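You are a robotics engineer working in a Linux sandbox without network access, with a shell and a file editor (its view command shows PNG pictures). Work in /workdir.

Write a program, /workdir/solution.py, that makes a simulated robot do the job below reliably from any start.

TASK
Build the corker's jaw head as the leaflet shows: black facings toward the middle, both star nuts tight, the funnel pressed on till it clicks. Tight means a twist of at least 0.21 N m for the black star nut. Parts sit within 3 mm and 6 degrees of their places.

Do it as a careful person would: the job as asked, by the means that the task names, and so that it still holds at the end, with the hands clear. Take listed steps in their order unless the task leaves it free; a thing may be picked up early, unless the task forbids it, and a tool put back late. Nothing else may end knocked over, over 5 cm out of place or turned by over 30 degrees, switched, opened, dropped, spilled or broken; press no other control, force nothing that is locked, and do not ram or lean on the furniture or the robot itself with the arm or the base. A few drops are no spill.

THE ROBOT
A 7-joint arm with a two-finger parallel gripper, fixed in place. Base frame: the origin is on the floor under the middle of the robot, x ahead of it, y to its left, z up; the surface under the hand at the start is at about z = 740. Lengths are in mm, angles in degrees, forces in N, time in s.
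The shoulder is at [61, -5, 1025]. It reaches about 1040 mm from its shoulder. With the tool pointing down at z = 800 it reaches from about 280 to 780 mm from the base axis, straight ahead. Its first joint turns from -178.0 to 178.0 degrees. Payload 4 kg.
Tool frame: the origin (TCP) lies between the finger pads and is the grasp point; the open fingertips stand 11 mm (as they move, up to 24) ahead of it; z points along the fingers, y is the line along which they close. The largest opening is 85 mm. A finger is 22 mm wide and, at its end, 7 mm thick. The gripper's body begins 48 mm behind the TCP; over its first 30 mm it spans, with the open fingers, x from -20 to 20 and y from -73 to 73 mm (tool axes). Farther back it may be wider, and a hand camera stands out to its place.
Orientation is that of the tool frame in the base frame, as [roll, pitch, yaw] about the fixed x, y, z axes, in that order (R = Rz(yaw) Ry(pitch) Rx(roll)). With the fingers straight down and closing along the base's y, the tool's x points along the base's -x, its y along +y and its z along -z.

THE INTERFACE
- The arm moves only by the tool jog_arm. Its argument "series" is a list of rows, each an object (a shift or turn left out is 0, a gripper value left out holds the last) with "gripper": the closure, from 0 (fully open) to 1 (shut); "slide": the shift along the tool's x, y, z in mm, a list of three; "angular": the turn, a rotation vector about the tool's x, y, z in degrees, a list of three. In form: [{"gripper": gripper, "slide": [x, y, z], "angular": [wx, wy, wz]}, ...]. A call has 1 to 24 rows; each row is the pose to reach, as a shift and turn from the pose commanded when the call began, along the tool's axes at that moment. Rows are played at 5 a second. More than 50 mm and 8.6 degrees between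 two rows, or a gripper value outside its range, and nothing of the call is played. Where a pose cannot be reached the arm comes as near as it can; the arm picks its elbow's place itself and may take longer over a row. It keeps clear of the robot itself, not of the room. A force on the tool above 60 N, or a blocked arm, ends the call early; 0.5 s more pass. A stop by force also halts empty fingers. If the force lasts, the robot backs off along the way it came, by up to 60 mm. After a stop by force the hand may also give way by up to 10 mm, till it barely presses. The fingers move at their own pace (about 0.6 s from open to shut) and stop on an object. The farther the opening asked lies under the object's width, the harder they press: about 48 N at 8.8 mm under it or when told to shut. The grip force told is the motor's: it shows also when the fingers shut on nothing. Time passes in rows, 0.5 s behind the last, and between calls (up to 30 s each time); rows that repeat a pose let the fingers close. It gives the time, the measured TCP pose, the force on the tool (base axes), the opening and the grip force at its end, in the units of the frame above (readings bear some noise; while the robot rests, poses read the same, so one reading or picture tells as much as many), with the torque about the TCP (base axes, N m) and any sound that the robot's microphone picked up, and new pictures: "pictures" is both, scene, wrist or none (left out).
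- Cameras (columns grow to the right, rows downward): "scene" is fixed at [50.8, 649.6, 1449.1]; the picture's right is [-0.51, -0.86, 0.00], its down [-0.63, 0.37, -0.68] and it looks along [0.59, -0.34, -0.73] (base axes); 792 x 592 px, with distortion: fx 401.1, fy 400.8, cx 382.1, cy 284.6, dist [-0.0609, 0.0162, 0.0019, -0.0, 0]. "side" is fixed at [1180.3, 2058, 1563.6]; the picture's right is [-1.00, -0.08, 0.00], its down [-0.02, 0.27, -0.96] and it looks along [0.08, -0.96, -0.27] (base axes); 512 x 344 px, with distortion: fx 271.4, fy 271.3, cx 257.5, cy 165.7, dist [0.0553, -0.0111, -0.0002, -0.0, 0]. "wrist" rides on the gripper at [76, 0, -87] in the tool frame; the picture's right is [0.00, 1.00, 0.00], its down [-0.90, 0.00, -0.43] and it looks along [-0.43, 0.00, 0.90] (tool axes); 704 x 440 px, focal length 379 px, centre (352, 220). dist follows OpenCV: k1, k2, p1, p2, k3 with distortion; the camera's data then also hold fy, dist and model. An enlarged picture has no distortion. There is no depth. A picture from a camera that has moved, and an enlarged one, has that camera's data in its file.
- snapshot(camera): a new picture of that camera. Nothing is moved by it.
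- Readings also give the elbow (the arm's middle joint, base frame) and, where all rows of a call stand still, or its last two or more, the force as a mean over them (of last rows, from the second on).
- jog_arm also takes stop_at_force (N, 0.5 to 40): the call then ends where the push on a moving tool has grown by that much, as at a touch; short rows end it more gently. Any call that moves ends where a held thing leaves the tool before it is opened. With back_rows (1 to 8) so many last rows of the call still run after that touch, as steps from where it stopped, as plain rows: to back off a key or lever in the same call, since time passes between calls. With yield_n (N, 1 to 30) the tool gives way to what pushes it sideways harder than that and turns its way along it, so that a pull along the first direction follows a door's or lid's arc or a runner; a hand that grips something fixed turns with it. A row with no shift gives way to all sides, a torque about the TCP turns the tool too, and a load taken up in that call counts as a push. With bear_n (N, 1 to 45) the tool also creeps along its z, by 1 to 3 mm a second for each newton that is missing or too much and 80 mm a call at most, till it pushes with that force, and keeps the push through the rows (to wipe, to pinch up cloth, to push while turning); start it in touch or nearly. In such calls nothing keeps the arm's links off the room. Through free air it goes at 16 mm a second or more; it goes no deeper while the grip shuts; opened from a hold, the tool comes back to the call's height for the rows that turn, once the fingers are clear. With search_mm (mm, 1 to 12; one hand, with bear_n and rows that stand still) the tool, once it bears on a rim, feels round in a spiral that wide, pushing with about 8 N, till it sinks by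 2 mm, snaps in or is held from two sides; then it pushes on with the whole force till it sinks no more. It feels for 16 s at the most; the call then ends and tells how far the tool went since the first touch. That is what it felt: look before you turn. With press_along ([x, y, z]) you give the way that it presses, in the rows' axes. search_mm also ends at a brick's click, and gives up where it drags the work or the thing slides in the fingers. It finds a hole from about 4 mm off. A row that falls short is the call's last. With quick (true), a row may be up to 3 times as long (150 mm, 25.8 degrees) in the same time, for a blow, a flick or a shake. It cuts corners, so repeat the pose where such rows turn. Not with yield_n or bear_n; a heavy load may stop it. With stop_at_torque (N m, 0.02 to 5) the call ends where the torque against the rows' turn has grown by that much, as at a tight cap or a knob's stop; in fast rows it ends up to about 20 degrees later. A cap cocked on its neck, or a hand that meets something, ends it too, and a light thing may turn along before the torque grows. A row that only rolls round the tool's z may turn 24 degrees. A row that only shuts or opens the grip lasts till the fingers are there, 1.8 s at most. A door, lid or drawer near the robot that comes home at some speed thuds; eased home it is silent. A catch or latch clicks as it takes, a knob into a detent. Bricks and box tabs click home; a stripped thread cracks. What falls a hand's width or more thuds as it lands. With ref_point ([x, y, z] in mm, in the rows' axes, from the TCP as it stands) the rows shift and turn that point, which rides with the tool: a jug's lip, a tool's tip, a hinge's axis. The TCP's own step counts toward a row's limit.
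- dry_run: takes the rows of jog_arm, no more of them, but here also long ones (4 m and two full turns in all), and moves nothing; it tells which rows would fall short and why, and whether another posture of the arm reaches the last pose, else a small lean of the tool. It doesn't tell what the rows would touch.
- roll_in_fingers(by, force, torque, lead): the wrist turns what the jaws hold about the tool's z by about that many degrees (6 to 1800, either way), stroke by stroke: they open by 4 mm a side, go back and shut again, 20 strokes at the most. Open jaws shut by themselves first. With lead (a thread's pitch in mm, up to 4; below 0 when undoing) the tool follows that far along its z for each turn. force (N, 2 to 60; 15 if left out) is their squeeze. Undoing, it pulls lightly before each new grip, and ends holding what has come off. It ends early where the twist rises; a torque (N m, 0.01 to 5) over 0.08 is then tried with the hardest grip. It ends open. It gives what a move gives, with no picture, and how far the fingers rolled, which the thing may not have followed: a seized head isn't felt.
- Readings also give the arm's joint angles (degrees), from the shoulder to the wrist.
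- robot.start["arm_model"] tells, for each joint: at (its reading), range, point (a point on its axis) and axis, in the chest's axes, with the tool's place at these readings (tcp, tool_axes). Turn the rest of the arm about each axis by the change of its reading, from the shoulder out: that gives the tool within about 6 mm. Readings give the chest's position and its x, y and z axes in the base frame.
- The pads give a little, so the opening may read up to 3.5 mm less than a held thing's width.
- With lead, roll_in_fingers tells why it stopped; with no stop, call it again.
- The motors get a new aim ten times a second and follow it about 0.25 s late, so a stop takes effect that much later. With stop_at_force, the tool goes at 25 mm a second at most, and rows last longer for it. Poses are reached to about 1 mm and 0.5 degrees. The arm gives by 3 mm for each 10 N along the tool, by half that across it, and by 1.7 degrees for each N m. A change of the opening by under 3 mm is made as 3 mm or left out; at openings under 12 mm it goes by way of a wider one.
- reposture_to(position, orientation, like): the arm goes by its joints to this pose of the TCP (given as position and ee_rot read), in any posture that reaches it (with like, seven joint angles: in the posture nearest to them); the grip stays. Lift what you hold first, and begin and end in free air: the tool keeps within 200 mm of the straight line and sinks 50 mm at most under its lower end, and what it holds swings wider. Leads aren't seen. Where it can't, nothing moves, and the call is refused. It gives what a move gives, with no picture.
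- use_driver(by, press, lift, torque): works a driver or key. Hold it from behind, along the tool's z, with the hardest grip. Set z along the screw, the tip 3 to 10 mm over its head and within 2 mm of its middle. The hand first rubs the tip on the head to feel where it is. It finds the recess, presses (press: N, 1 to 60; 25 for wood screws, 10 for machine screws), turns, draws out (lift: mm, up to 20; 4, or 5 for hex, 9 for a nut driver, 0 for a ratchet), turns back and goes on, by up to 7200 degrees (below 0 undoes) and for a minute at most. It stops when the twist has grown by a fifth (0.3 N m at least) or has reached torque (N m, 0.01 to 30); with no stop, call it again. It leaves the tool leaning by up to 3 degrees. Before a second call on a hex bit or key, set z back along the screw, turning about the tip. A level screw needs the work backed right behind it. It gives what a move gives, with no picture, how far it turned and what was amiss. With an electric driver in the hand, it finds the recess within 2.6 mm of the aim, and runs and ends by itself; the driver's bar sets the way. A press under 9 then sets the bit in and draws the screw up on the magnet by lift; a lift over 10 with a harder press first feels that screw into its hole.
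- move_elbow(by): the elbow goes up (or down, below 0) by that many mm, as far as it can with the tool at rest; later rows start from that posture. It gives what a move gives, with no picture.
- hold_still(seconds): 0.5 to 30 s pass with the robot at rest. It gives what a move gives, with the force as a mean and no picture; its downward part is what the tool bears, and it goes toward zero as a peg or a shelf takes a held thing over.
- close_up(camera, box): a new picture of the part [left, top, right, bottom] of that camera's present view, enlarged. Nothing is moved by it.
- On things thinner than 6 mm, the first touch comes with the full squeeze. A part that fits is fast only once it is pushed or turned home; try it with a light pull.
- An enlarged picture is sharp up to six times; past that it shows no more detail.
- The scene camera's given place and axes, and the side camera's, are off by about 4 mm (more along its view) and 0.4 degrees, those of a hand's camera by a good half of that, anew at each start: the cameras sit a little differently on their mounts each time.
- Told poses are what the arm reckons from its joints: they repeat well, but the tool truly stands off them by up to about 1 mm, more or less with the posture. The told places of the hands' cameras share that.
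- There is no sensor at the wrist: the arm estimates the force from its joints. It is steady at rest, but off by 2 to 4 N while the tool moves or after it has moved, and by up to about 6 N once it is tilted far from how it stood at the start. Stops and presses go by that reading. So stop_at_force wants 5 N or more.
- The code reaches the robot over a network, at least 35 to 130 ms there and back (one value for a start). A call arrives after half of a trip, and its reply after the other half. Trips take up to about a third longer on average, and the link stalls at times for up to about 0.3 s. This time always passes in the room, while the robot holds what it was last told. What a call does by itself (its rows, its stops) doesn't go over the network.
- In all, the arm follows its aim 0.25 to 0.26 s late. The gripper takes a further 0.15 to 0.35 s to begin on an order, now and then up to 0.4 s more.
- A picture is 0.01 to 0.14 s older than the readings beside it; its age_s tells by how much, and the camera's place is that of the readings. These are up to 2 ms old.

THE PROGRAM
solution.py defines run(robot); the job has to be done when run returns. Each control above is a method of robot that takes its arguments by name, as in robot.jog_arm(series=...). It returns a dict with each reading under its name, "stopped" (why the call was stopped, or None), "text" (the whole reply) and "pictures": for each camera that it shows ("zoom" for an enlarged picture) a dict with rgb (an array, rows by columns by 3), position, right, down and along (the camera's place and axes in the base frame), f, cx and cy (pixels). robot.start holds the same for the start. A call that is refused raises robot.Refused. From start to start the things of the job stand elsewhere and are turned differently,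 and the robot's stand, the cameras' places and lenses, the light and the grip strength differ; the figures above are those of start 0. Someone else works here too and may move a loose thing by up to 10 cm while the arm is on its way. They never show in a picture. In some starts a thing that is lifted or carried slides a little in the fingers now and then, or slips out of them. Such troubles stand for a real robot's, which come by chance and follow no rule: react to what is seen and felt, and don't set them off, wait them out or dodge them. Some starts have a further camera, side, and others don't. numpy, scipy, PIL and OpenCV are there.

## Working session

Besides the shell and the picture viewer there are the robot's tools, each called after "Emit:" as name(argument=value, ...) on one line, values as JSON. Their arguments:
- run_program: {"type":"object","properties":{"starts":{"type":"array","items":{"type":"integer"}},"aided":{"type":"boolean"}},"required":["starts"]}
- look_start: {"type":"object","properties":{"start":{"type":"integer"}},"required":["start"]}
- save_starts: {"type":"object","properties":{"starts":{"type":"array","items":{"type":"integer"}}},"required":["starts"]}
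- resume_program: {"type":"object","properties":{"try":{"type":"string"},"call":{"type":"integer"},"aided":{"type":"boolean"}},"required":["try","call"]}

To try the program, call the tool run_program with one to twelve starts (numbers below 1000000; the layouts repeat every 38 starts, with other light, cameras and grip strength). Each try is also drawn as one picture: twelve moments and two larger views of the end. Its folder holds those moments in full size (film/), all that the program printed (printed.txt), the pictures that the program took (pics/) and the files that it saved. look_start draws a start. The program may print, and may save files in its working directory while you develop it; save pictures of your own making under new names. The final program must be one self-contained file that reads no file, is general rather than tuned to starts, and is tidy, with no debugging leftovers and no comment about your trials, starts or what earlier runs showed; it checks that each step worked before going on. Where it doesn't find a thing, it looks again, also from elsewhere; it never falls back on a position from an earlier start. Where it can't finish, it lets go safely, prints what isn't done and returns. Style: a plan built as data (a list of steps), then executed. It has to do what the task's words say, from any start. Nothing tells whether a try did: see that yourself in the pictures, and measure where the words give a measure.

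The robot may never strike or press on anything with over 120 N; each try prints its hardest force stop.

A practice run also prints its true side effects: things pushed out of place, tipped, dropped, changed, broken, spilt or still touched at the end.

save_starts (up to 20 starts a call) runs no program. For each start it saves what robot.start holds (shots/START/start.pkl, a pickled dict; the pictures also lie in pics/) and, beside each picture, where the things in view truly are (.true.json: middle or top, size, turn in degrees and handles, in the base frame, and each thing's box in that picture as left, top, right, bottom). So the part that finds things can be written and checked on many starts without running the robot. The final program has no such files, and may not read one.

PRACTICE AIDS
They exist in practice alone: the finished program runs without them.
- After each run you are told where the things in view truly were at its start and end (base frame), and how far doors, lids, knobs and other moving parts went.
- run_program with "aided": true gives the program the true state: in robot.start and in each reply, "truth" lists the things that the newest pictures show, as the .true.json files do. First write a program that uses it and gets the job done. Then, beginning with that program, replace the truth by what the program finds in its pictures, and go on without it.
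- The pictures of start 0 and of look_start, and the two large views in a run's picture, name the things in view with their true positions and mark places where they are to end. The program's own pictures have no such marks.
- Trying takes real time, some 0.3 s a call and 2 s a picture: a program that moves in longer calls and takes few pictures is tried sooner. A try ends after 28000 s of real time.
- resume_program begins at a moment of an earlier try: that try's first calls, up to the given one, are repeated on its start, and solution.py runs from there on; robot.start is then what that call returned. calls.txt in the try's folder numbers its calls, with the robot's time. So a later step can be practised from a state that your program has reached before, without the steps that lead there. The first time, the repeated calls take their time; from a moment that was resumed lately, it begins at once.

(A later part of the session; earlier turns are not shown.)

```bash
cd /workdir && ls dev && wc -l dev/p*.py && cat dev/mk.sh && cat dev/p1_geometry.py
```

```text
d1.py
d2.py
d3.py
dbg.py
e1.py
e2.py
e3.py
e4.py
e5.py
ev.sh
lg.sh
lib0.py
m1.py
m2.py
mk.sh
mont.py
old
p1_geometry.py
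p2_view.py
p3_arm.py
p4_bench.py
p5_pick.py
p6_job.py
t.py
tr.sh
v0.py
x1.py
x2.py
  284 dev/p1_geometry.py
  229 dev/p2_view.py
  206 dev/p3_arm.py
  376 dev/p4_bench.py
  224 dev/p5_pick.py
  346 dev/p6_job.py
 1665 total
#!/bin/bash
cd /workdir/dev; cat p1_geometry.py p2_view.py p3_arm.py p4_bench.py p5_pick.py p6_job.py > ../solution.py
[ "$1" = clean ] || cat dbg.py $1 >> ../solution.py
python3 -m py_compile ../solution.py; rm -rf ../__pycache__
"""Builds the corker's jaw head: bush, four jaws, four springs, cover, two star nuts, funnel.

Everything is found with the hand camera, by fitting edge models of the parts to its pictures.
Poses are 4 x 4 matrices in the base frame; lengths are in mm, angles in degrees.
"""
from dataclasses import dataclass, replace
from functools import cached_property, partial
from itertools import product

import cv2
import numpy as np
from numpy.linalg import inv, norm
from scipy.optimize import least_squares
from scipy.spatial.transform import Rotation


class Trouble(Exception):
    """A try at a step went wrong; the step may be tried again."""


class GiveUp(Exception):
    """The job cannot be finished."""


# ---------------------------------------------------------------- poses

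def shift(x=0.0, y=0.0, z=0.0):
    pose = np.eye(4)
    pose[:3, 3] = x, y, z
    return pose


def turn(x=0.0, y=0.0, z=0.0):
    """The turn by a rotation vector."""
    pose = np.eye(4)
    pose[:3, :3] = Rotation.from_rotvec([x, y, z], degrees=True).as_matrix()
    return pose


def turn_of(pose):
    return Rotation.from_matrix(pose[:3, :3]).as_rotvec(degrees=True)


def apply(pose, points):
    return np.asarray(points, float) @ pose[:3, :3].T + pose[:3, 3]


def nudged(pose, step):
    """The pose shifted by step[:3] and turned about its own origin by step[3:], in the outer axes."""
    return shift(*(pose[:3, 3] + step[:3])) @ turn(*step[3:6]) @ shift(*-pose[:3, 3]) @ pose


def at_height(pose, z):
    return shift(z=z - pose[2, 3]) @ pose


def heading(vector):
    return np.degrees(np.arctan2(vector[1], vector[0]))


def wrap(angle):
    return (angle + 180.0) % 360.0 - 180.0


def apart(a, b):
    """Level distance between two poses."""
    return norm(a[:2, 3] - b[:2, 3])


def fingers_down(yaw, lean=0.0):
    """Tool orientation with the camera toward yaw and the fingers leaning that way by lean."""
    return turn(z=yaw) @ turn(x=180) @ turn(y=lean)


def yaw_of(tool):
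    """The yaw that fingers_down would be given for this tool pose."""
    return wrap(heading(tool[:, 1]) + 90)


def grid(*axes):
    return np.stack(np.meshgrid(*axes, indexing="ij"), -1).reshape(-1, len(axes))


# ---------------------------------------------------------------- edge models
# A model has one row for each sample on an edge: place, direction, the normals of the two faces
# that meet there, and a flag for edges that show only where they form the outline.

X, Y, Z = np.eye(3)


def line(a, b, face=Z, other=Z, outline=False, pitch=2.0):
    a, b = np.array(a, float), np.array(b, float)
    count = int(np.clip(norm(b - a) / pitch, 2, 24))
    margin = min(0.3, 1.5 / norm(b - a))
    places = a + np.linspace(margin, 1 - margin, count)[:, None] * (b - a)
    return np.hstack([places, np.tile([*(b - a) / norm(b - a), *face, *other, outline], (count, 1))])


def outline(corners, z):
    return np.vstack([line((*a, z), (*b, z)) for a, b in zip(corners, corners[1:])])


def ring(radius, z, face=(0, 1), other=(0, 1), only_outline=False, x=0.0, y=0.0):
    """A level circle; its faces' normals are given as (outward, upward)."""
    angle = np.linspace(0, 2 * np.pi, int(np.clip(4 * radius, 24, 60)), endpoint=False)
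    out = np.stack([np.cos(angle), np.sin(angle), 0 * angle], 1)
    return np.hstack([radius * out + [x, y, z], np.cross(Z, out), face[0] * out + face[1] * Z,
                      other[0] * out + other[1] * Z, np.full((len(angle), 1), only_outline)])


def moved(pose, edges):
    turned = [edges[:, i:i + 3] @ pose[:3, :3].T for i in (3, 6, 9)]
    return np.hstack([apply(pose, edges[:, :3]), *turned, edges[:, 12:]])


def lathe(profile, creases=()):
    """A turned body from its (radius, z) profile, foot first; creases lists its sharp corners."""
    slopes = [(z1 - z0, r0 - r1) for (r0, z0), (r1, z1) in zip(profile, profile[1:])]
    normals = [(0, -1), *(np.array(slope) / norm(slope) for slope in slopes), (0, 1)]
    rings = [ring(r, z, normals[i], normals[i + 1], i not in creases) for i, (r, z) in enumerate(profile)]
    flanks = []
    for (r0, z0), (r1, z1), (out, up) in zip(profile, profile[1:], normals[1:]):
        if z1 - z0 > 3:
            sides = [apply(turn(z=half), (out, 0, up)) for half in (-2.5, 2.5)]
            flank = line((r0, 0, z0), (r1, 0, z1), *sides, outline=True)
            flanks += [moved(turn(z=angle), flank) for angle in range(0, 360, 5)]
    return np.vstack(rings + flanks)


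def rounded(a, b, face, other, radius):
    """An edge between two faces. With a radius it shows only as an outline."""
    if not radius:
        return line(a, b, face, other)
    normals = [mix / norm(mix) for mix in (face + share * (other - face) for share in (0, 0.37, 0.63, 1))]
    axis = -radius * (face + other) / (1 + face @ other)
    offsets = [axis + radius * (n0 + n1) / norm(n0 + n1) for n0, n1 in zip(normals, normals[1:])]
    return np.vstack([line(a + offset, b + offset, n0, n1, outline=True)
                      for offset, n0, n1 in zip(offsets, normals, normals[1:])])


def prism(corners, half_height, radius=0.0):
    """An upright prism over a counter-clockwise polygon."""
    corners = [np.array([*corner, 0.0]) for corner in corners]
    sides = list(zip(corners, corners[1:] + corners[:1]))
    normals = [np.cross(b - a, Z) / norm(b - a) for a, b in sides]
    up, edges = half_height * Z, []
    for i, (a, b) in enumerate(sides):
        edges += [rounded(a + up, b + up, normals[i], Z, radius),
                  rounded(a - up, b - up, normals[i], -Z, radius),
                  rounded(a - up, a + up, normals[i], normals[i - 1], radius)]
    return np.vstack(edges)


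def block(x, y, z, radius=0.0):
    return prism([(x, -y), (x, y), (-x, y), (-x, -y)], z, radius)


def both_ends(edges):
    return np.vstack([edges, moved(turn(x=180), edges)])


def jaw_edges():
    """The black facing lies on the -y side, toward the +x end."""
    top = outline([(-2.9, -9), (-2.9, -3.2), (21, -3.2)], 15)
    under = moved(shift(z=-30), top) * np.r_[np.ones(6), -np.ones(6), 1]
    return np.vstack([block(22, 9, 15, 1.15), top, under, line((-2.9, -9.1, -15), (-2.9, -9.1, 15), -Y, -Y)])


def nut_edges():
    """A six-lobed head on a hub that shows only from below."""
    corners = [apply(turn(z=angle), 15.1 * X)[:2] for angle in range(0, 360, 60)]
    below = (0, -1)
    return np.vstack([moved(shift(z=2.2), prism(corners, 5.8, 1.3)), ring(4.2, 8),
                      ring(4.2, -8, below, below), ring(8, -8, below, below)])


def housing_edges():
    """The top face with its pocket; the origin lies in the middle of that face."""
    side = outline([(31.5, -31.5), (31.5, 0.5), (48.3, 0.5), (48.3, 17.5), (31.5, 17.5), (31.5, 31.5)], 0)
    rim = outline([(58, -93), (58, 93), (-58, 93), (-58, -93), (58, -93)], 0)
    collars = [ring(11, DECK, y=y) for y in (STUD, -STUD)]
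    return np.vstack([rim, ring(11.9, FLOOR), *collars, *(moved(turn(z=90 * k), side) for k in range(4))])


# Heights over the housing's top face, and the studs' distance from its middle.
TABLE, FLOOR, DECK, LID, STUD_TIP = -35.0, -14.0, 16.0, 24.0, 32.0
STUD = 76.0
NOMINAL_TABLE = 740.0
# Middles and half sizes of the boxes that make up the housing: body, walls, frame, posts.
HOUSING_BOXES = [((0, 0, -24.5), (58, 93, 10.5)), ((0, 0, -27), (66, 102, 8)), ((0, 0, -30), (13, 124, 5)),
                 *(box for side in (1, -1) for box in (
                     ((45 * side, 0, -7), (13, 93, 7)), ((0, 62 * side, -7), (58, 31, 7)),
                     ((0, STUD * side, 8), (10, 10, 8)), ((0, STUD * side, 24), (4.5, 4.5, 8))))]


@dataclass(frozen=True, eq=False)
class Kind:
    """A kind of part. Its frame lies in its middle, z up as it is built in."""
    name: str
    paint: str
    areas: tuple            # the least and the greatest area of the patch that gives it away in a picture
    count: int
    half: tuple             # half its size
    width: float            # where the fingers hold it, along its y
    rests: list             # the ways it can lie: height of its middle and turn; the usual one first
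    edges: np.ndarray
    period: float = 0.0     # it looks the same after this turn about z; 0 if it is round
    reversible: bool = False
    squeeze: float = 9.0    # how far under its width the fingers are sent
    waist: float = 0.0      # height of its widest part

    @property
    def patch(self):
        """Parts without a colour show as a dark patch: their hole or their body."""
        return "dark" if self.paint in ("grey", "black") else self.paint

    @cached_property
    def spots(self):
        """Points just under its surface."""
        edges = self.edges[np.linspace(0, len(self.edges) - 1, 48).astype(int)]
        outward = edges[:, 6:9] + edges[:, 9:12]
        return edges[:, :3] - 2 * outward / norm(outward, axis=1, keepdims=True)

    def rest(self, index=0):
        height, vector = self.rests[index]
        return shift(z=height) @ turn(*vector)

    def uprightness(self, pose):
        """1 if it stands the right way up at that pose, 0 on its side, -1 on its head."""
        return abs(pose[2, 2]) if self.reversible else pose[2, 2]


BUSH = Kind("outlet bush", "grey", (60, 500), 1, (11.5, 11.5, 6), 23.0, [(6, 0 * X), (11.5, 90 * X)],
            np.vstack([lathe([(10.8, -6), (11.5, -5.3), (11.5, 5.3), (10.8, 6)]), both_ends(ring(7.95, 5.3))]),
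            reversible=True)
JAW = Kind("jaw", "yellow", (300, 2200), 4, (22, 9, 15), 18.2,
           [(15, 0 * X), (9, 90 * X), (9, -90 * X), (22, 90 * Y), (22, -90 * Y), (15, 180 * X)],
           jaw_edges(), period=360)
SPRING = Kind("spring", "red", (100, 750), 4, (8, 8, 14), 16.0, [(14, 0 * X), (8, 90 * X)],
              lathe([(6.9, -14), (8, -12.9), (8, 12.9), (6.9, 14)]), reversible=True)
COVER = Kind("cover", "grey", (250, 900), 1, (92, 28, 4), 56.0, [(16, 0 * X), (4, 0 * X)],
             np.vstack([block(92, 28, 4), both_ends(np.vstack([
                 ring(15.1, 4), ring(4.4, 4, x=STUD), ring(4.4, 4, x=-STUD)]))]), period=180)
NUT = Kind("star nut", "black", (100, 1300), 2, (15, 15, 8), 30.0,
           [(8, 0 * X), (8, 180 * X), (15, 90 * X), (15, 90 * Y)], nut_edges(), period=60, waist=2.0)
FUNNEL = Kind("funnel", "yellow", (1000, 3400), 1, (25, 25, 17), 50.0,
              [(17, 0 * X), (20.7, 65.6 * X), (17, 180 * X)],
              np.vstack([lathe([(15, -17), (25, 5), (25, 17)], creases=(2,)), ring(22, 17),
                         ring(12, -17, (0, -1), (0, -1))]), squeeze=6.0, waist=10.0)
KINDS = (BUSH, JAW, SPRING, COVER, NUT, FUNNEL)
HOUSING_EDGES = housing_edges()


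# ---------------------------------------------------------------- the hand

def tip_reach(opening):
    """How far the fingertips stand ahead of the TCP; they swing forward as they close."""
    return np.sqrt(57.5 ** 2 - (opening / 2 - 5.5) ** 2) - 33.3


def hand_boxes(opening):
    """(low, high) corners, in tool axes, of the boxes that make up fingers, body and camera."""
    side, tip = opening / 2, tip_reach(opening)
    finger = [((-11, side, tip - 38), (11, side + 7, tip)),
              ((-10, side, tip - 38), (10, side + 14, tip - 5)),
              ((-19, side, tip - 62), (19, side + 33, tip - 36)),
              ((-19, 0, -100), (19, 75, -52))]
    mirrored = [((a[0], -b[1], a[2]), (b[0], -a[1], b[2])) for a, b in finger]
    rest = [((-56, -45, -220), (40, 45, -80)), ((40, -45, -180), (97, 45, -82))]
    return np.array(finger + mirrored + rest, float)


def hand_points(opening):
    return np.vstack([grid(*(np.linspace(a, b, int(np.clip((b - a) / 7, 2, 5))) for a, b in zip(*box)))
                      for box in hand_boxes(opening)])


def crosses(eye, points, boxes):
    """For each point, whether the line of sight to it passes through one of the boxes."""
    ray = (points - eye)[:, None, None, :]
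    cuts = (boxes - eye) / np.where(abs(ray) < 1e-6, 1e-6, ray)
    enter, leave = cuts.min(2).max(-1), cuts.max(2).min(-1)
    return ((enter < leave) & (enter < 1) & (leave > 0)).any(1)
```

```bash
cd /workdir && cat dev/p2_view.py dev/p3_arm.py
```

```text
# ---------------------------------------------------------------- pictures

class View:
    """A picture of the hand camera, with the tool's pose and opening when it was taken."""

    def __init__(self, picture, tool, opening, mount, white):
        self.rgb, self.tool, self.opening, self.white = picture["rgb"], tool, opening, white
        self.size = np.array(self.rgb.shape[1::-1])
        self.f, self.centre = picture["f"], np.array([picture["cx"], picture["cy"]]) - 0.5
        self.told = shift(*picture["position"])
        axes = np.stack([picture["right"], picture["down"], picture["along"]], 1)
        self.told[:3, :3] = Rotation.from_matrix(axes).as_matrix()
        self.blockers = []              # (pose, half size) of boxes that hide what lies behind them
        self.remount(mount)

    def remount(self, mount):
        """Corrects the told camera pose by the error of the camera's mount."""
        self.camera = self.told @ mount
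        self.eye = self.camera[:3, 3]

    def pixels(self, points):
        local = (np.asarray(points, float) - self.eye) @ self.camera[:3, :3]
        return self.centre + self.f * local[..., :2] / np.maximum(local[..., 2:], 1.0)

    def on_level(self, pixels, z):
        flat = (np.asarray(pixels, float) - self.centre) / self.f
        rays = np.concatenate([flat, np.ones_like(flat[..., :1])], -1) @ self.camera[:3, :3].T
        return self.eye + rays * (z - self.eye[2]) / np.minimum(rays[..., 2:], -0.05)

    def scale(self, point):
        """Pixels for each mm at that point."""
        return self.f / max((point - self.eye) @ self.camera[:3, 2], 1.0)

    def shows(self, points, border=4):
        """Which points lie in the picture and are hidden neither by the fingers nor by a blocker."""
        pixels, to_tool = self.pixels(points), inv(self.tool)
        inside = ((pixels > border) & (pixels < self.size - 1 - border)).all(1)
        fingers = hand_boxes(self.opening)[:8] + np.array([[[-1, -0.5, -1], [1, 0.5, 1]]])
        for local, boxes in [(to_tool, fingers)] + [(inv(pose), np.array([[-half, half]]))
                                                    for pose, half in self.blockers]:
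            inside &= ~crosses(apply(local, self.eye), apply(local, points), boxes)
        return inside

    def facing(self, edges):
        """The placed edges that the camera can see."""
        toward = self.eye - edges[:, :3]
        first, second = (toward * edges[:, 6:9]).sum(1) > 0, (toward * edges[:, 9:12]).sum(1) > 0
        return np.where(edges[:, 12] > 0, first != second, first | second)

    def visible(self, edges):
        keep = self.facing(edges)
        keep[keep] = self.shows(edges[keep, :3])
        return keep

    def trace(self, edges):
        """Pixels of placed edges, and their directions in the picture."""
        pixels = self.pixels(edges[:, :3])
        along = self.pixels(edges[:, :3] + 0.1 * edges[:, 3:6]) - pixels
        return pixels, along / np.maximum(norm(along, axis=1, keepdims=True), 1e-9)

    @cached_property
    def tone(self):
        return np.log(cv2.GaussianBlur(self.rgb.astype(np.float32), (0, 0), 0.8) + 12)

    @cached_property
    def smooth(self):
        return cv2.GaussianBlur(self.rgb.astype(np.float32), (0, 0), 1.0) + 4

    @cached_property
    def paints(self):
        """Masks of the picture's colours, judged against the table's."""
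        red, green, blue = np.moveaxis(self.smooth / self.white, 2, 0)
        masks = {"red": (red > 1.9 * green) & (red > 1.9 * blue),
                 "yellow": (green > 1.45 * blue) & (red > 1.8 * blue) & (red < 1.9 * green),
                 "green": (green > 1.1 * red) & (2 * green > 1.13 * (red + blue))}
        grey = ~(masks["red"] | masks["yellow"] | masks["green"])
        return {**masks, "grey": grey, "black": grey}

    @cached_property
    def table(self):
        """Mask of the table: the largest stretch of the picture without edges."""
        tone = cv2.GaussianBlur(self.tone, (0, 0), 0.9)
        slope = np.sqrt((cv2.Sobel(tone, cv2.CV_32F, 1, 0) ** 2 + cv2.Sobel(tone, cv2.CV_32F, 0, 1) ** 2).mean(2)) / 8
        edges = cv2.morphologyEx((slope > max(0.02, 3.3 * np.median(slope))).astype(np.uint8),
                                 cv2.MORPH_CLOSE, np.ones((3, 3)))
        _, labels, stats, _ = cv2.connectedComponentsWithStats(1 - edges, connectivity=4)
        return labels == 1 + np.argmax(stats[1:, cv2.CC_STAT_AREA])

    def table_colour(self):
        return np.median(self.smooth[self.table], axis=0)

    def share(self, mask, points):
        """The share of the points in sight that fall on the mask."""
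        columns, rows = np.rint(self.pixels(points[self.shows(points)])).astype(int).T
        return mask[rows, columns].mean() if len(rows) else 0.0

    def edge_field(self, shrink):
        """Edge strength and doubled edge angle as a complex picture, shrunk by that factor."""
        tone = cv2.resize(self.tone, None, fx=shrink, fy=shrink, interpolation=cv2.INTER_AREA)
        slope = (cv2.Sobel(tone, cv2.CV_32F, 1, 0) + 1j * cv2.Sobel(tone, cv2.CV_32F, 0, 1)) / 8
        return (slope ** 2).mean(2) / ((abs(slope) ** 2).mean(2) + 0.04 ** 2)

    def snap_to_edges(self, edges, reach):
        """For placed edges, the picture's edge within reach pixels: its pixel, normal and strength."""
        pixels, along = self.trace(edges)
        normal = along[:, ::-1] * [-1, 1]
        steps = np.arange(-reach - 7.5, reach + 7.6, 0.5)
        profile = 0
        for aside in (-2, -1, 0, 1, 2):
            spots = (pixels + aside * along)[:, None] + normal[:, None] * steps[:, None]
            profile = profile + cv2.remap(self.tone, spots.astype(np.float32), None, cv2.INTER_CUBIC,
                                          borderMode=cv2.BORDER_REPLICATE) / 5
        slope, steps = norm(profile[:, 2:] - profile[:, :-2], axis=2), steps[2:-2]
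        before, here, after = slope[:, :-2], slope[:, 1:-1], slope[:, 2:]
        peaks = np.where((here >= before) & (here >= after) & (abs(steps) < reach + 0.6), here, 0)
        best = np.argmax(np.sqrt(peaks) * np.exp(-0.5 * (steps / reach) ** 2), axis=1)
        before, here, after, peak = (v[np.arange(len(best)), best] for v in (before, here, after, peaks))
        offset = steps[best] + 0.25 * np.clip((before - after) / np.minimum(before - 2 * here + after, -1e-9), -1, 1)
        grain = np.percentile(slope, 35, axis=1)
        return pixels + normal * offset[:, None], normal, peak - 2 * grain

    def match(self, edges):
        """The share of the placed edges that the picture bears out."""
        expected = self.facing(edges).sum()
        edges = edges[self.visible(edges)]
        if len(edges) < 12:
            return 0.0
        slack = max(0.9, 0.4 * self.scale(edges[:, :3].mean(0)))
        found, _, strength = self.snap_to_edges(edges, slack + 1)
        close = norm(found - self.pixels(edges[:, :3]), axis=1) < slack
        return np.sum(close * np.clip(strength / WEAK_EDGE - 1, 0, 1)) / max(len(edges), 0.4 * expected)


WEAK_EDGE = 0.012
ON_LEVEL, ANYHOW = (10, 10, 0, 0, 0, 20), (10, 10, 10, 20, 20, 20)
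FINE = (1.6, 0.8, 0.5)


def sweep(view, model, poses, reach):
    """The poses, each slid on its level by up to reach mm to where it fits best, best first."""
    middle = poses[0][:3, 3]
    shrink = min(1.0, 1.6 / view.scale(middle))
    field = view.edge_field(shrink)
    span = int(np.ceil(reach * view.scale(middle) * shrink))
    field = np.pad(field, span + 1)
    slides = grid(np.arange(-span, span + 1), np.arange(-span, span + 1))
    ranked = []
    for pose in poses:
        edges = moved(pose, model)
        edges = edges[view.visible(edges)]
        if len(edges) < 12:
            continue
        pixels, along = view.trace(edges[::1 + len(edges) // 130])
        cells = np.rint((pixels + 0.5) * shrink - 0.5).astype(int) + span + 1
        seen = field[cells[:, 1] + slides[:, 1:], cells[:, 0] + slides[:, :1]]
        scores = -(seen @ (along[:, 0] - 1j * along[:, 1]) ** 2).real / (len(cells) + 10)
        best = np.argmax(scores)
        place = view.on_level(view.pixels(pose[:3, 3]) + slides[best] / shrink, pose[2, 3])
        ranked.append((scores[best], shift(*(place - pose[:3, 3])) @ pose))
    return [pose for _, pose in sorted(ranked, key=lambda pair: -pair[0])]


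def solve(views, model, arrange, doubt, reaches):
    """Fits numbers, near zero within doubt, so that the model meets the edges in all views.

    arrange(numbers, view) gives the model's pose for that view; reaches are the search widths in mm.
    """
    doubt = np.array(doubt, float)
    free = doubt > 0
    numbers = np.zeros(len(doubt))

    def misfit(values):
        numbers[free] = values
        errors = [((view.pixels(apply(arrange(numbers, view), points)) - found) * normal).sum(1) / slack
                  for view, points, found, normal, slack in pairs]
        errors = np.concatenate(errors)
        return np.r_[np.sign(errors) * np.sqrt(np.log1p(errors ** 2)), 2 * values / doubt[free]]

    for reach in reaches:
        pairs = []
        for view in views:
            edges = moved(arrange(numbers, view), model)
            keep = view.visible(edges)
            if keep.sum() >= 12:
                width = max(2.0, reach * view.scale(edges[keep, :3].mean(0)))
                found, normal, strength = view.snap_to_edges(edges[keep], width)
                good = strength > 1.5 * WEAK_EDGE
                pairs.append((view, model[keep, :3][good], found[good], normal[good], max(0.6, width / 4)))
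        if pairs:
            numbers[free] = least_squares(misfit, numbers[free], max_nfev=15).x
    return numbers


def refine(views, model, pose, doubt=ON_LEVEL, axes=np.eye(4), reaches=FINE):
    """The model's pose fitted to the views, and how well it matches. doubt is meant in the given axes."""
    local = inv(axes) @ pose
    numbers = solve(views, model, lambda step, view: axes @ nudged(local, step), doubt, reaches)
    pose = axes @ nudged(local, numbers)
    return pose, np.mean([view.match(moved(pose, model)) for view in views])


def patches(view, z, others=None):
    """(colour, place at height z, area in mm2) of the patches that stand out from the table.

    others is a mask of further pixels to be reported, under the colour "any".
    """
    view.white = view.table_colour()
    scale, green = view.scale(view.on_level(view.centre, z)), view.smooth[..., 1]
    span = 2 * int(9 * scale) + 1
    light = cv2.resize(cv2.medianBlur(cv2.resize(view.rgb[..., 1], None, fx=0.25, fy=0.25), span), tuple(view.size))
    masks = {colour: view.paints[colour] for colour in ("red", "yellow", "green")}
    masks["dark"] = view.paints["grey"] & (green < 0.72 * light) & (green < 0.62 * cv2.dilate(green, np.ones((span, span))))
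    if others is not None:
        masks["any"] = others
    off_table = cv2.distanceTransform((~view.table).astype(np.uint8), cv2.DIST_L2, 3) / scale
    border = cv2.convexHull(cv2.findNonZero(view.table.astype(np.uint8)))
    found = []
    for colour, mask in masks.items():
        mask = cv2.morphologyEx(mask.astype(np.uint8), cv2.MORPH_OPEN, np.ones((2 * int(2 * scale) + 1,) * 2))
        count, labels, stats, middles = cv2.connectedComponentsWithStats(mask)
        for label in range(1, count):
            place = view.on_level(middles[label], z)
            inward = cv2.pointPolygonTest(border, tuple(middles[label]), True) / scale
            within = inward > 8 or colour not in ("dark", "any")
            if within and off_table[labels == label].min() < (30 if colour == "dark" else 18):
                found.append((colour, place, stats[label, cv2.CC_STAT_AREA] / view.scale(place) ** 2))
    return found


# ---------------------------------------------------------------- the arm

FULL_OPENING = 85.3
CAMERA = shift(76, 0, -87) @ turn(y=-25.4) @ turn(z=90)


@dataclass(eq=False)
class Thing:
    kind: Kind
    pose: np.ndarray
    views: tuple = ()       # for a part that lies askew or on the housing: the views that it was found in

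    def box(self):
        return self.pose, np.array(self.kind.half, float)

    def span(self):
        """Its lowest and highest z."""
        heights = apply(self.pose, self.kind.edges[:, :3])[:, 2]
        return heights.min(), heights.max()


class Arm:
    """Moves the tool to poses in the base frame and takes pictures with the hand camera."""

    def __init__(self, robot):
        self.robot, self.reading = robot, robot.start
        self.aim = self.tool            # the commanded pose, as far as it is known
        self.closure = 0.0
        self.held = None                # the Thing in the fingers, its pose in the tool's frame
        self.let_go_at = None           # where the last part left the fingers
        self.heard = ""                 # sounds since this was last cleared
        self.mount = np.eye(4)          # error of the camera's mount
        self.white = np.ones(3)         # the table's colour in its pictures

    @property
    def tool(self):
        pose = shift(*self.reading["position"])
        pose[:3, :3] = Rotation.from_euler("xyz", self.reading["ee_rot"], degrees=True).as_matrix()
        return pose

    @property
    def opening(self):
        return self.reading["width"]

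    @property
    def spin(self):
        return self.spin_of(self.aim, self.reading["joint angles"][6])

    @staticmethod
    def spin_of(pose, near=0.0):
        """How far the camera is turned from facing outward; the last joint follows this angle."""
        spin = near + wrap(yaw_of(pose) - heading(pose[:, 3]) - near)
        return spin if abs(spin) < 190 else wrap(spin)

    @staticmethod
    def reaches(pose):
        wrist = apply(pose, (0, 0, -310))
        outward = pose[:2, 2] @ pose[:2, 3] / norm(pose[:2, 3])
        return (norm([norm(wrist[:2]) - 61, wrist[2] - 1025]) < 727 and outward > -0.3
                and norm(wrist[:2]) > (270 if pose[2, 2] < -0.98 else 380))

    def raised(self, pose, z):
        """The pose at that height, or as far up toward it as the arm reaches."""
        heights = np.arange(z, pose[2, 3], -4.0)
        return next((at_height(pose, z) for z in heights if self.reaches(at_height(pose, z))), pose)

    def call(self, control, **arguments):
        try:
            self.reading = control(**arguments)
        except self.robot.Refused as refusal:
            raise Trouble(f"the robot refused a move: {refusal}")
        self.heard += str(self.reading.get("heard", ""))

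    def play(self, poses, **options):
        """Goes through the poses in one call and returns why it stopped short, if it did."""
        start, rows = self.aim, [inv(self.aim) @ pose for pose in poses]
        series = [{"gripper": self.closure, "slide": row[:3, 3].tolist(), "angular": turn_of(row).tolist()}
                  for row in rows]
        self.call(self.robot.jog_arm, series=series, **options)
        stopped, self.aim = self.reading["stopped"], poses[-1]
        if stopped:
            way = poses[-1][:3, 3] - start[:3, 3]
            self.aim = self.tool
            if norm(way) > 0.1 and "row's line" in stopped:
                share = (self.tool[:3, 3] - start[:3, 3]) @ way / (way @ way)
                self.aim = shift(*(share - 1) * way) @ poses[-1]
        if self.held and ("left the tool" in str(stopped) or self.reading["gripper_force"] < 4):
            name = self.held.kind.name
            self.forget_part()
            raise Trouble(f"the {name} slipped out of the fingers")
        return stopped

    def forget_part(self):
        if self.held:
            self.let_go_at, self.held = (self.tool @ self.held.pose)[:3, 3], None

    def path(self, goal, stride):
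        """Poses up to the goal, swinging round the base so that the last joint stays in range."""
        spins = self.spin, self.spin_of(goal, self.spin)
        bearings = [heading(pose[:, 3]) for pose in (self.aim, goal)]
        radii = [norm(pose[:2, 3]) for pose in (self.aim, goal)]
        leans = [turn(z=-spin - bearing) @ pose for spin, bearing, pose in zip(spins, bearings, (self.aim, goal))]
        change = turn_of(inv(leans[0]) @ leans[1])
        length = norm([radii[1] - radii[0], np.radians(bearings[1] - bearings[0]) * max(radii),
                       goal[2, 3] - self.aim[2, 3]])
        angle = norm([spins[1] + bearings[1] - spins[0] - bearings[0], norm(change)])
        count = int(max(1, np.ceil(length / stride), np.ceil(angle / 8.0)))
        poses = []
        for share in np.arange(1, count + 1) / count:
            spin, bearing, radius, z = (a + share * (b - a) for a, b in
                                        (spins, bearings, radii, (self.aim[2, 3], goal[2, 3])))
            pose = turn(z=spin + bearing) @ leans[0] @ turn(*share * change)
            pose[:3, 3] = apply(turn(z=bearing), (radius, 0, z))
            poses.append(pose)
        return poses

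    def move(self, goal, stride=40.0, **options):
        """Goes to the pose and returns why it stopped short, if it did."""
        path = self.path(goal, stride)
        for first in range(0, len(path), 24):
            stopped = self.play(path[first:first + 24], **options)
            if stopped:
                return stopped
        self.learn()
        return None

    def learn(self):
        """After a free move the tool stands near the commanded pose, which so becomes better known."""
        error = np.r_[self.tool[:3, 3] - self.aim[:3, 3], turn_of(self.tool @ inv(self.aim))]
        self.aim = nudged(self.aim, error * np.where(abs(error) > [1.2] * 3 + [0.7] * 3, 0.8, 0.25))

    def go(self, goal, stride=40.0):
        """A move through free air that has to arrive."""
        for _ in range(2):
            stopped = self.move(goal, stride)
            if stopped and "left the tool" not in stopped:
                raise Trouble(f"the move was {stopped}")
            if norm(self.tool[:3, 3] - goal[:3, 3]) < 3:
                return
        if norm(self.tool[:3, 3] - goal[:3, 3]) > 6:
            raise Trouble("the arm fell short of its goal")

    def rise(self, z):
        goal = self.raised(self.aim, z)
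        if goal[2, 3] > self.aim[2, 3] + 2:
            self.go(goal, stride=25)

    def travel(self, goal, z):
        """Up to at least that height, across, and down to the goal."""
        self.rise(z)
        if goal[2, 3] < z - 2:
            self.go(self.raised(goal, z))
        self.go(goal)

    def feel(self, goal, force=7.0, stride=2.5):
        """Creeps down toward the goal until it meets that force, and returns by how much it stayed short."""
        self.move(goal, stride, stop_at_force=force)
        return self.tool[2, 3] - goal[2, 3]

    def bear(self, force, rows=5, **options):
        """Pushes along the fingers with that force, eases off again and returns the reading under load."""
        self.play([self.aim] * rows, bear_n=force, **options)
        loaded = self.reading
        self.ease()
        return loaded

    def ease(self):
        """Draws the commanded pose back until the tool barely presses."""
        for _ in range(5):
            push = self.reading["force"][2]
            if push < 3:
                break
            self.aim = self.tool
            self.play([shift(z=0.35 * push) @ self.aim])
        self.aim = self.tool

    def roll(self, **options):
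        self.forget_part()
        self.call(self.robot.roll_in_fingers, **options)
        self.aim, self.closure = self.tool, 1 - self.opening / FULL_OPENING
        return self.reading

    def open_to(self, opening):
        """Opens or shuts the fingers; a part that they held is let go."""
        self.forget_part()
        self.closure = float(np.clip(1 - opening / FULL_OPENING, 0, 1))
        self.play([self.aim])

    def view_of(self, reading, name):
        self.reading = {**self.reading, **{key: reading[key] for key in ("position", "ee_rot", "width")
                                           if key in reading}}
        return View(reading["pictures"][name], self.tool, self.opening, self.mount, self.white)

    def look(self):
        return self.view_of(self.robot.snapshot(camera="wrist"), "wrist")

    def zoom(self, point, size):
        """An enlarged picture of about size mm round that point."""
        wide = self.robot.start["pictures"]["wrist"]
        frame = np.array(wide["rgb"].shape[1::-1])
        local = apply(inv(self.tool @ CAMERA), point)
        half = np.clip(wide["f"] * size / local[2] / frame[1], 1 / 6, 1) * frame / 2
        middle = np.clip([wide["cx"], wide["cy"]] + wide["f"] * local[:2] / local[2], half, frame - half)
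        box = [int(value) for value in np.r_[middle - half, middle + half]]
        return self.view_of(self.robot.close_up(camera="wrist", box=box), "zoom")
```

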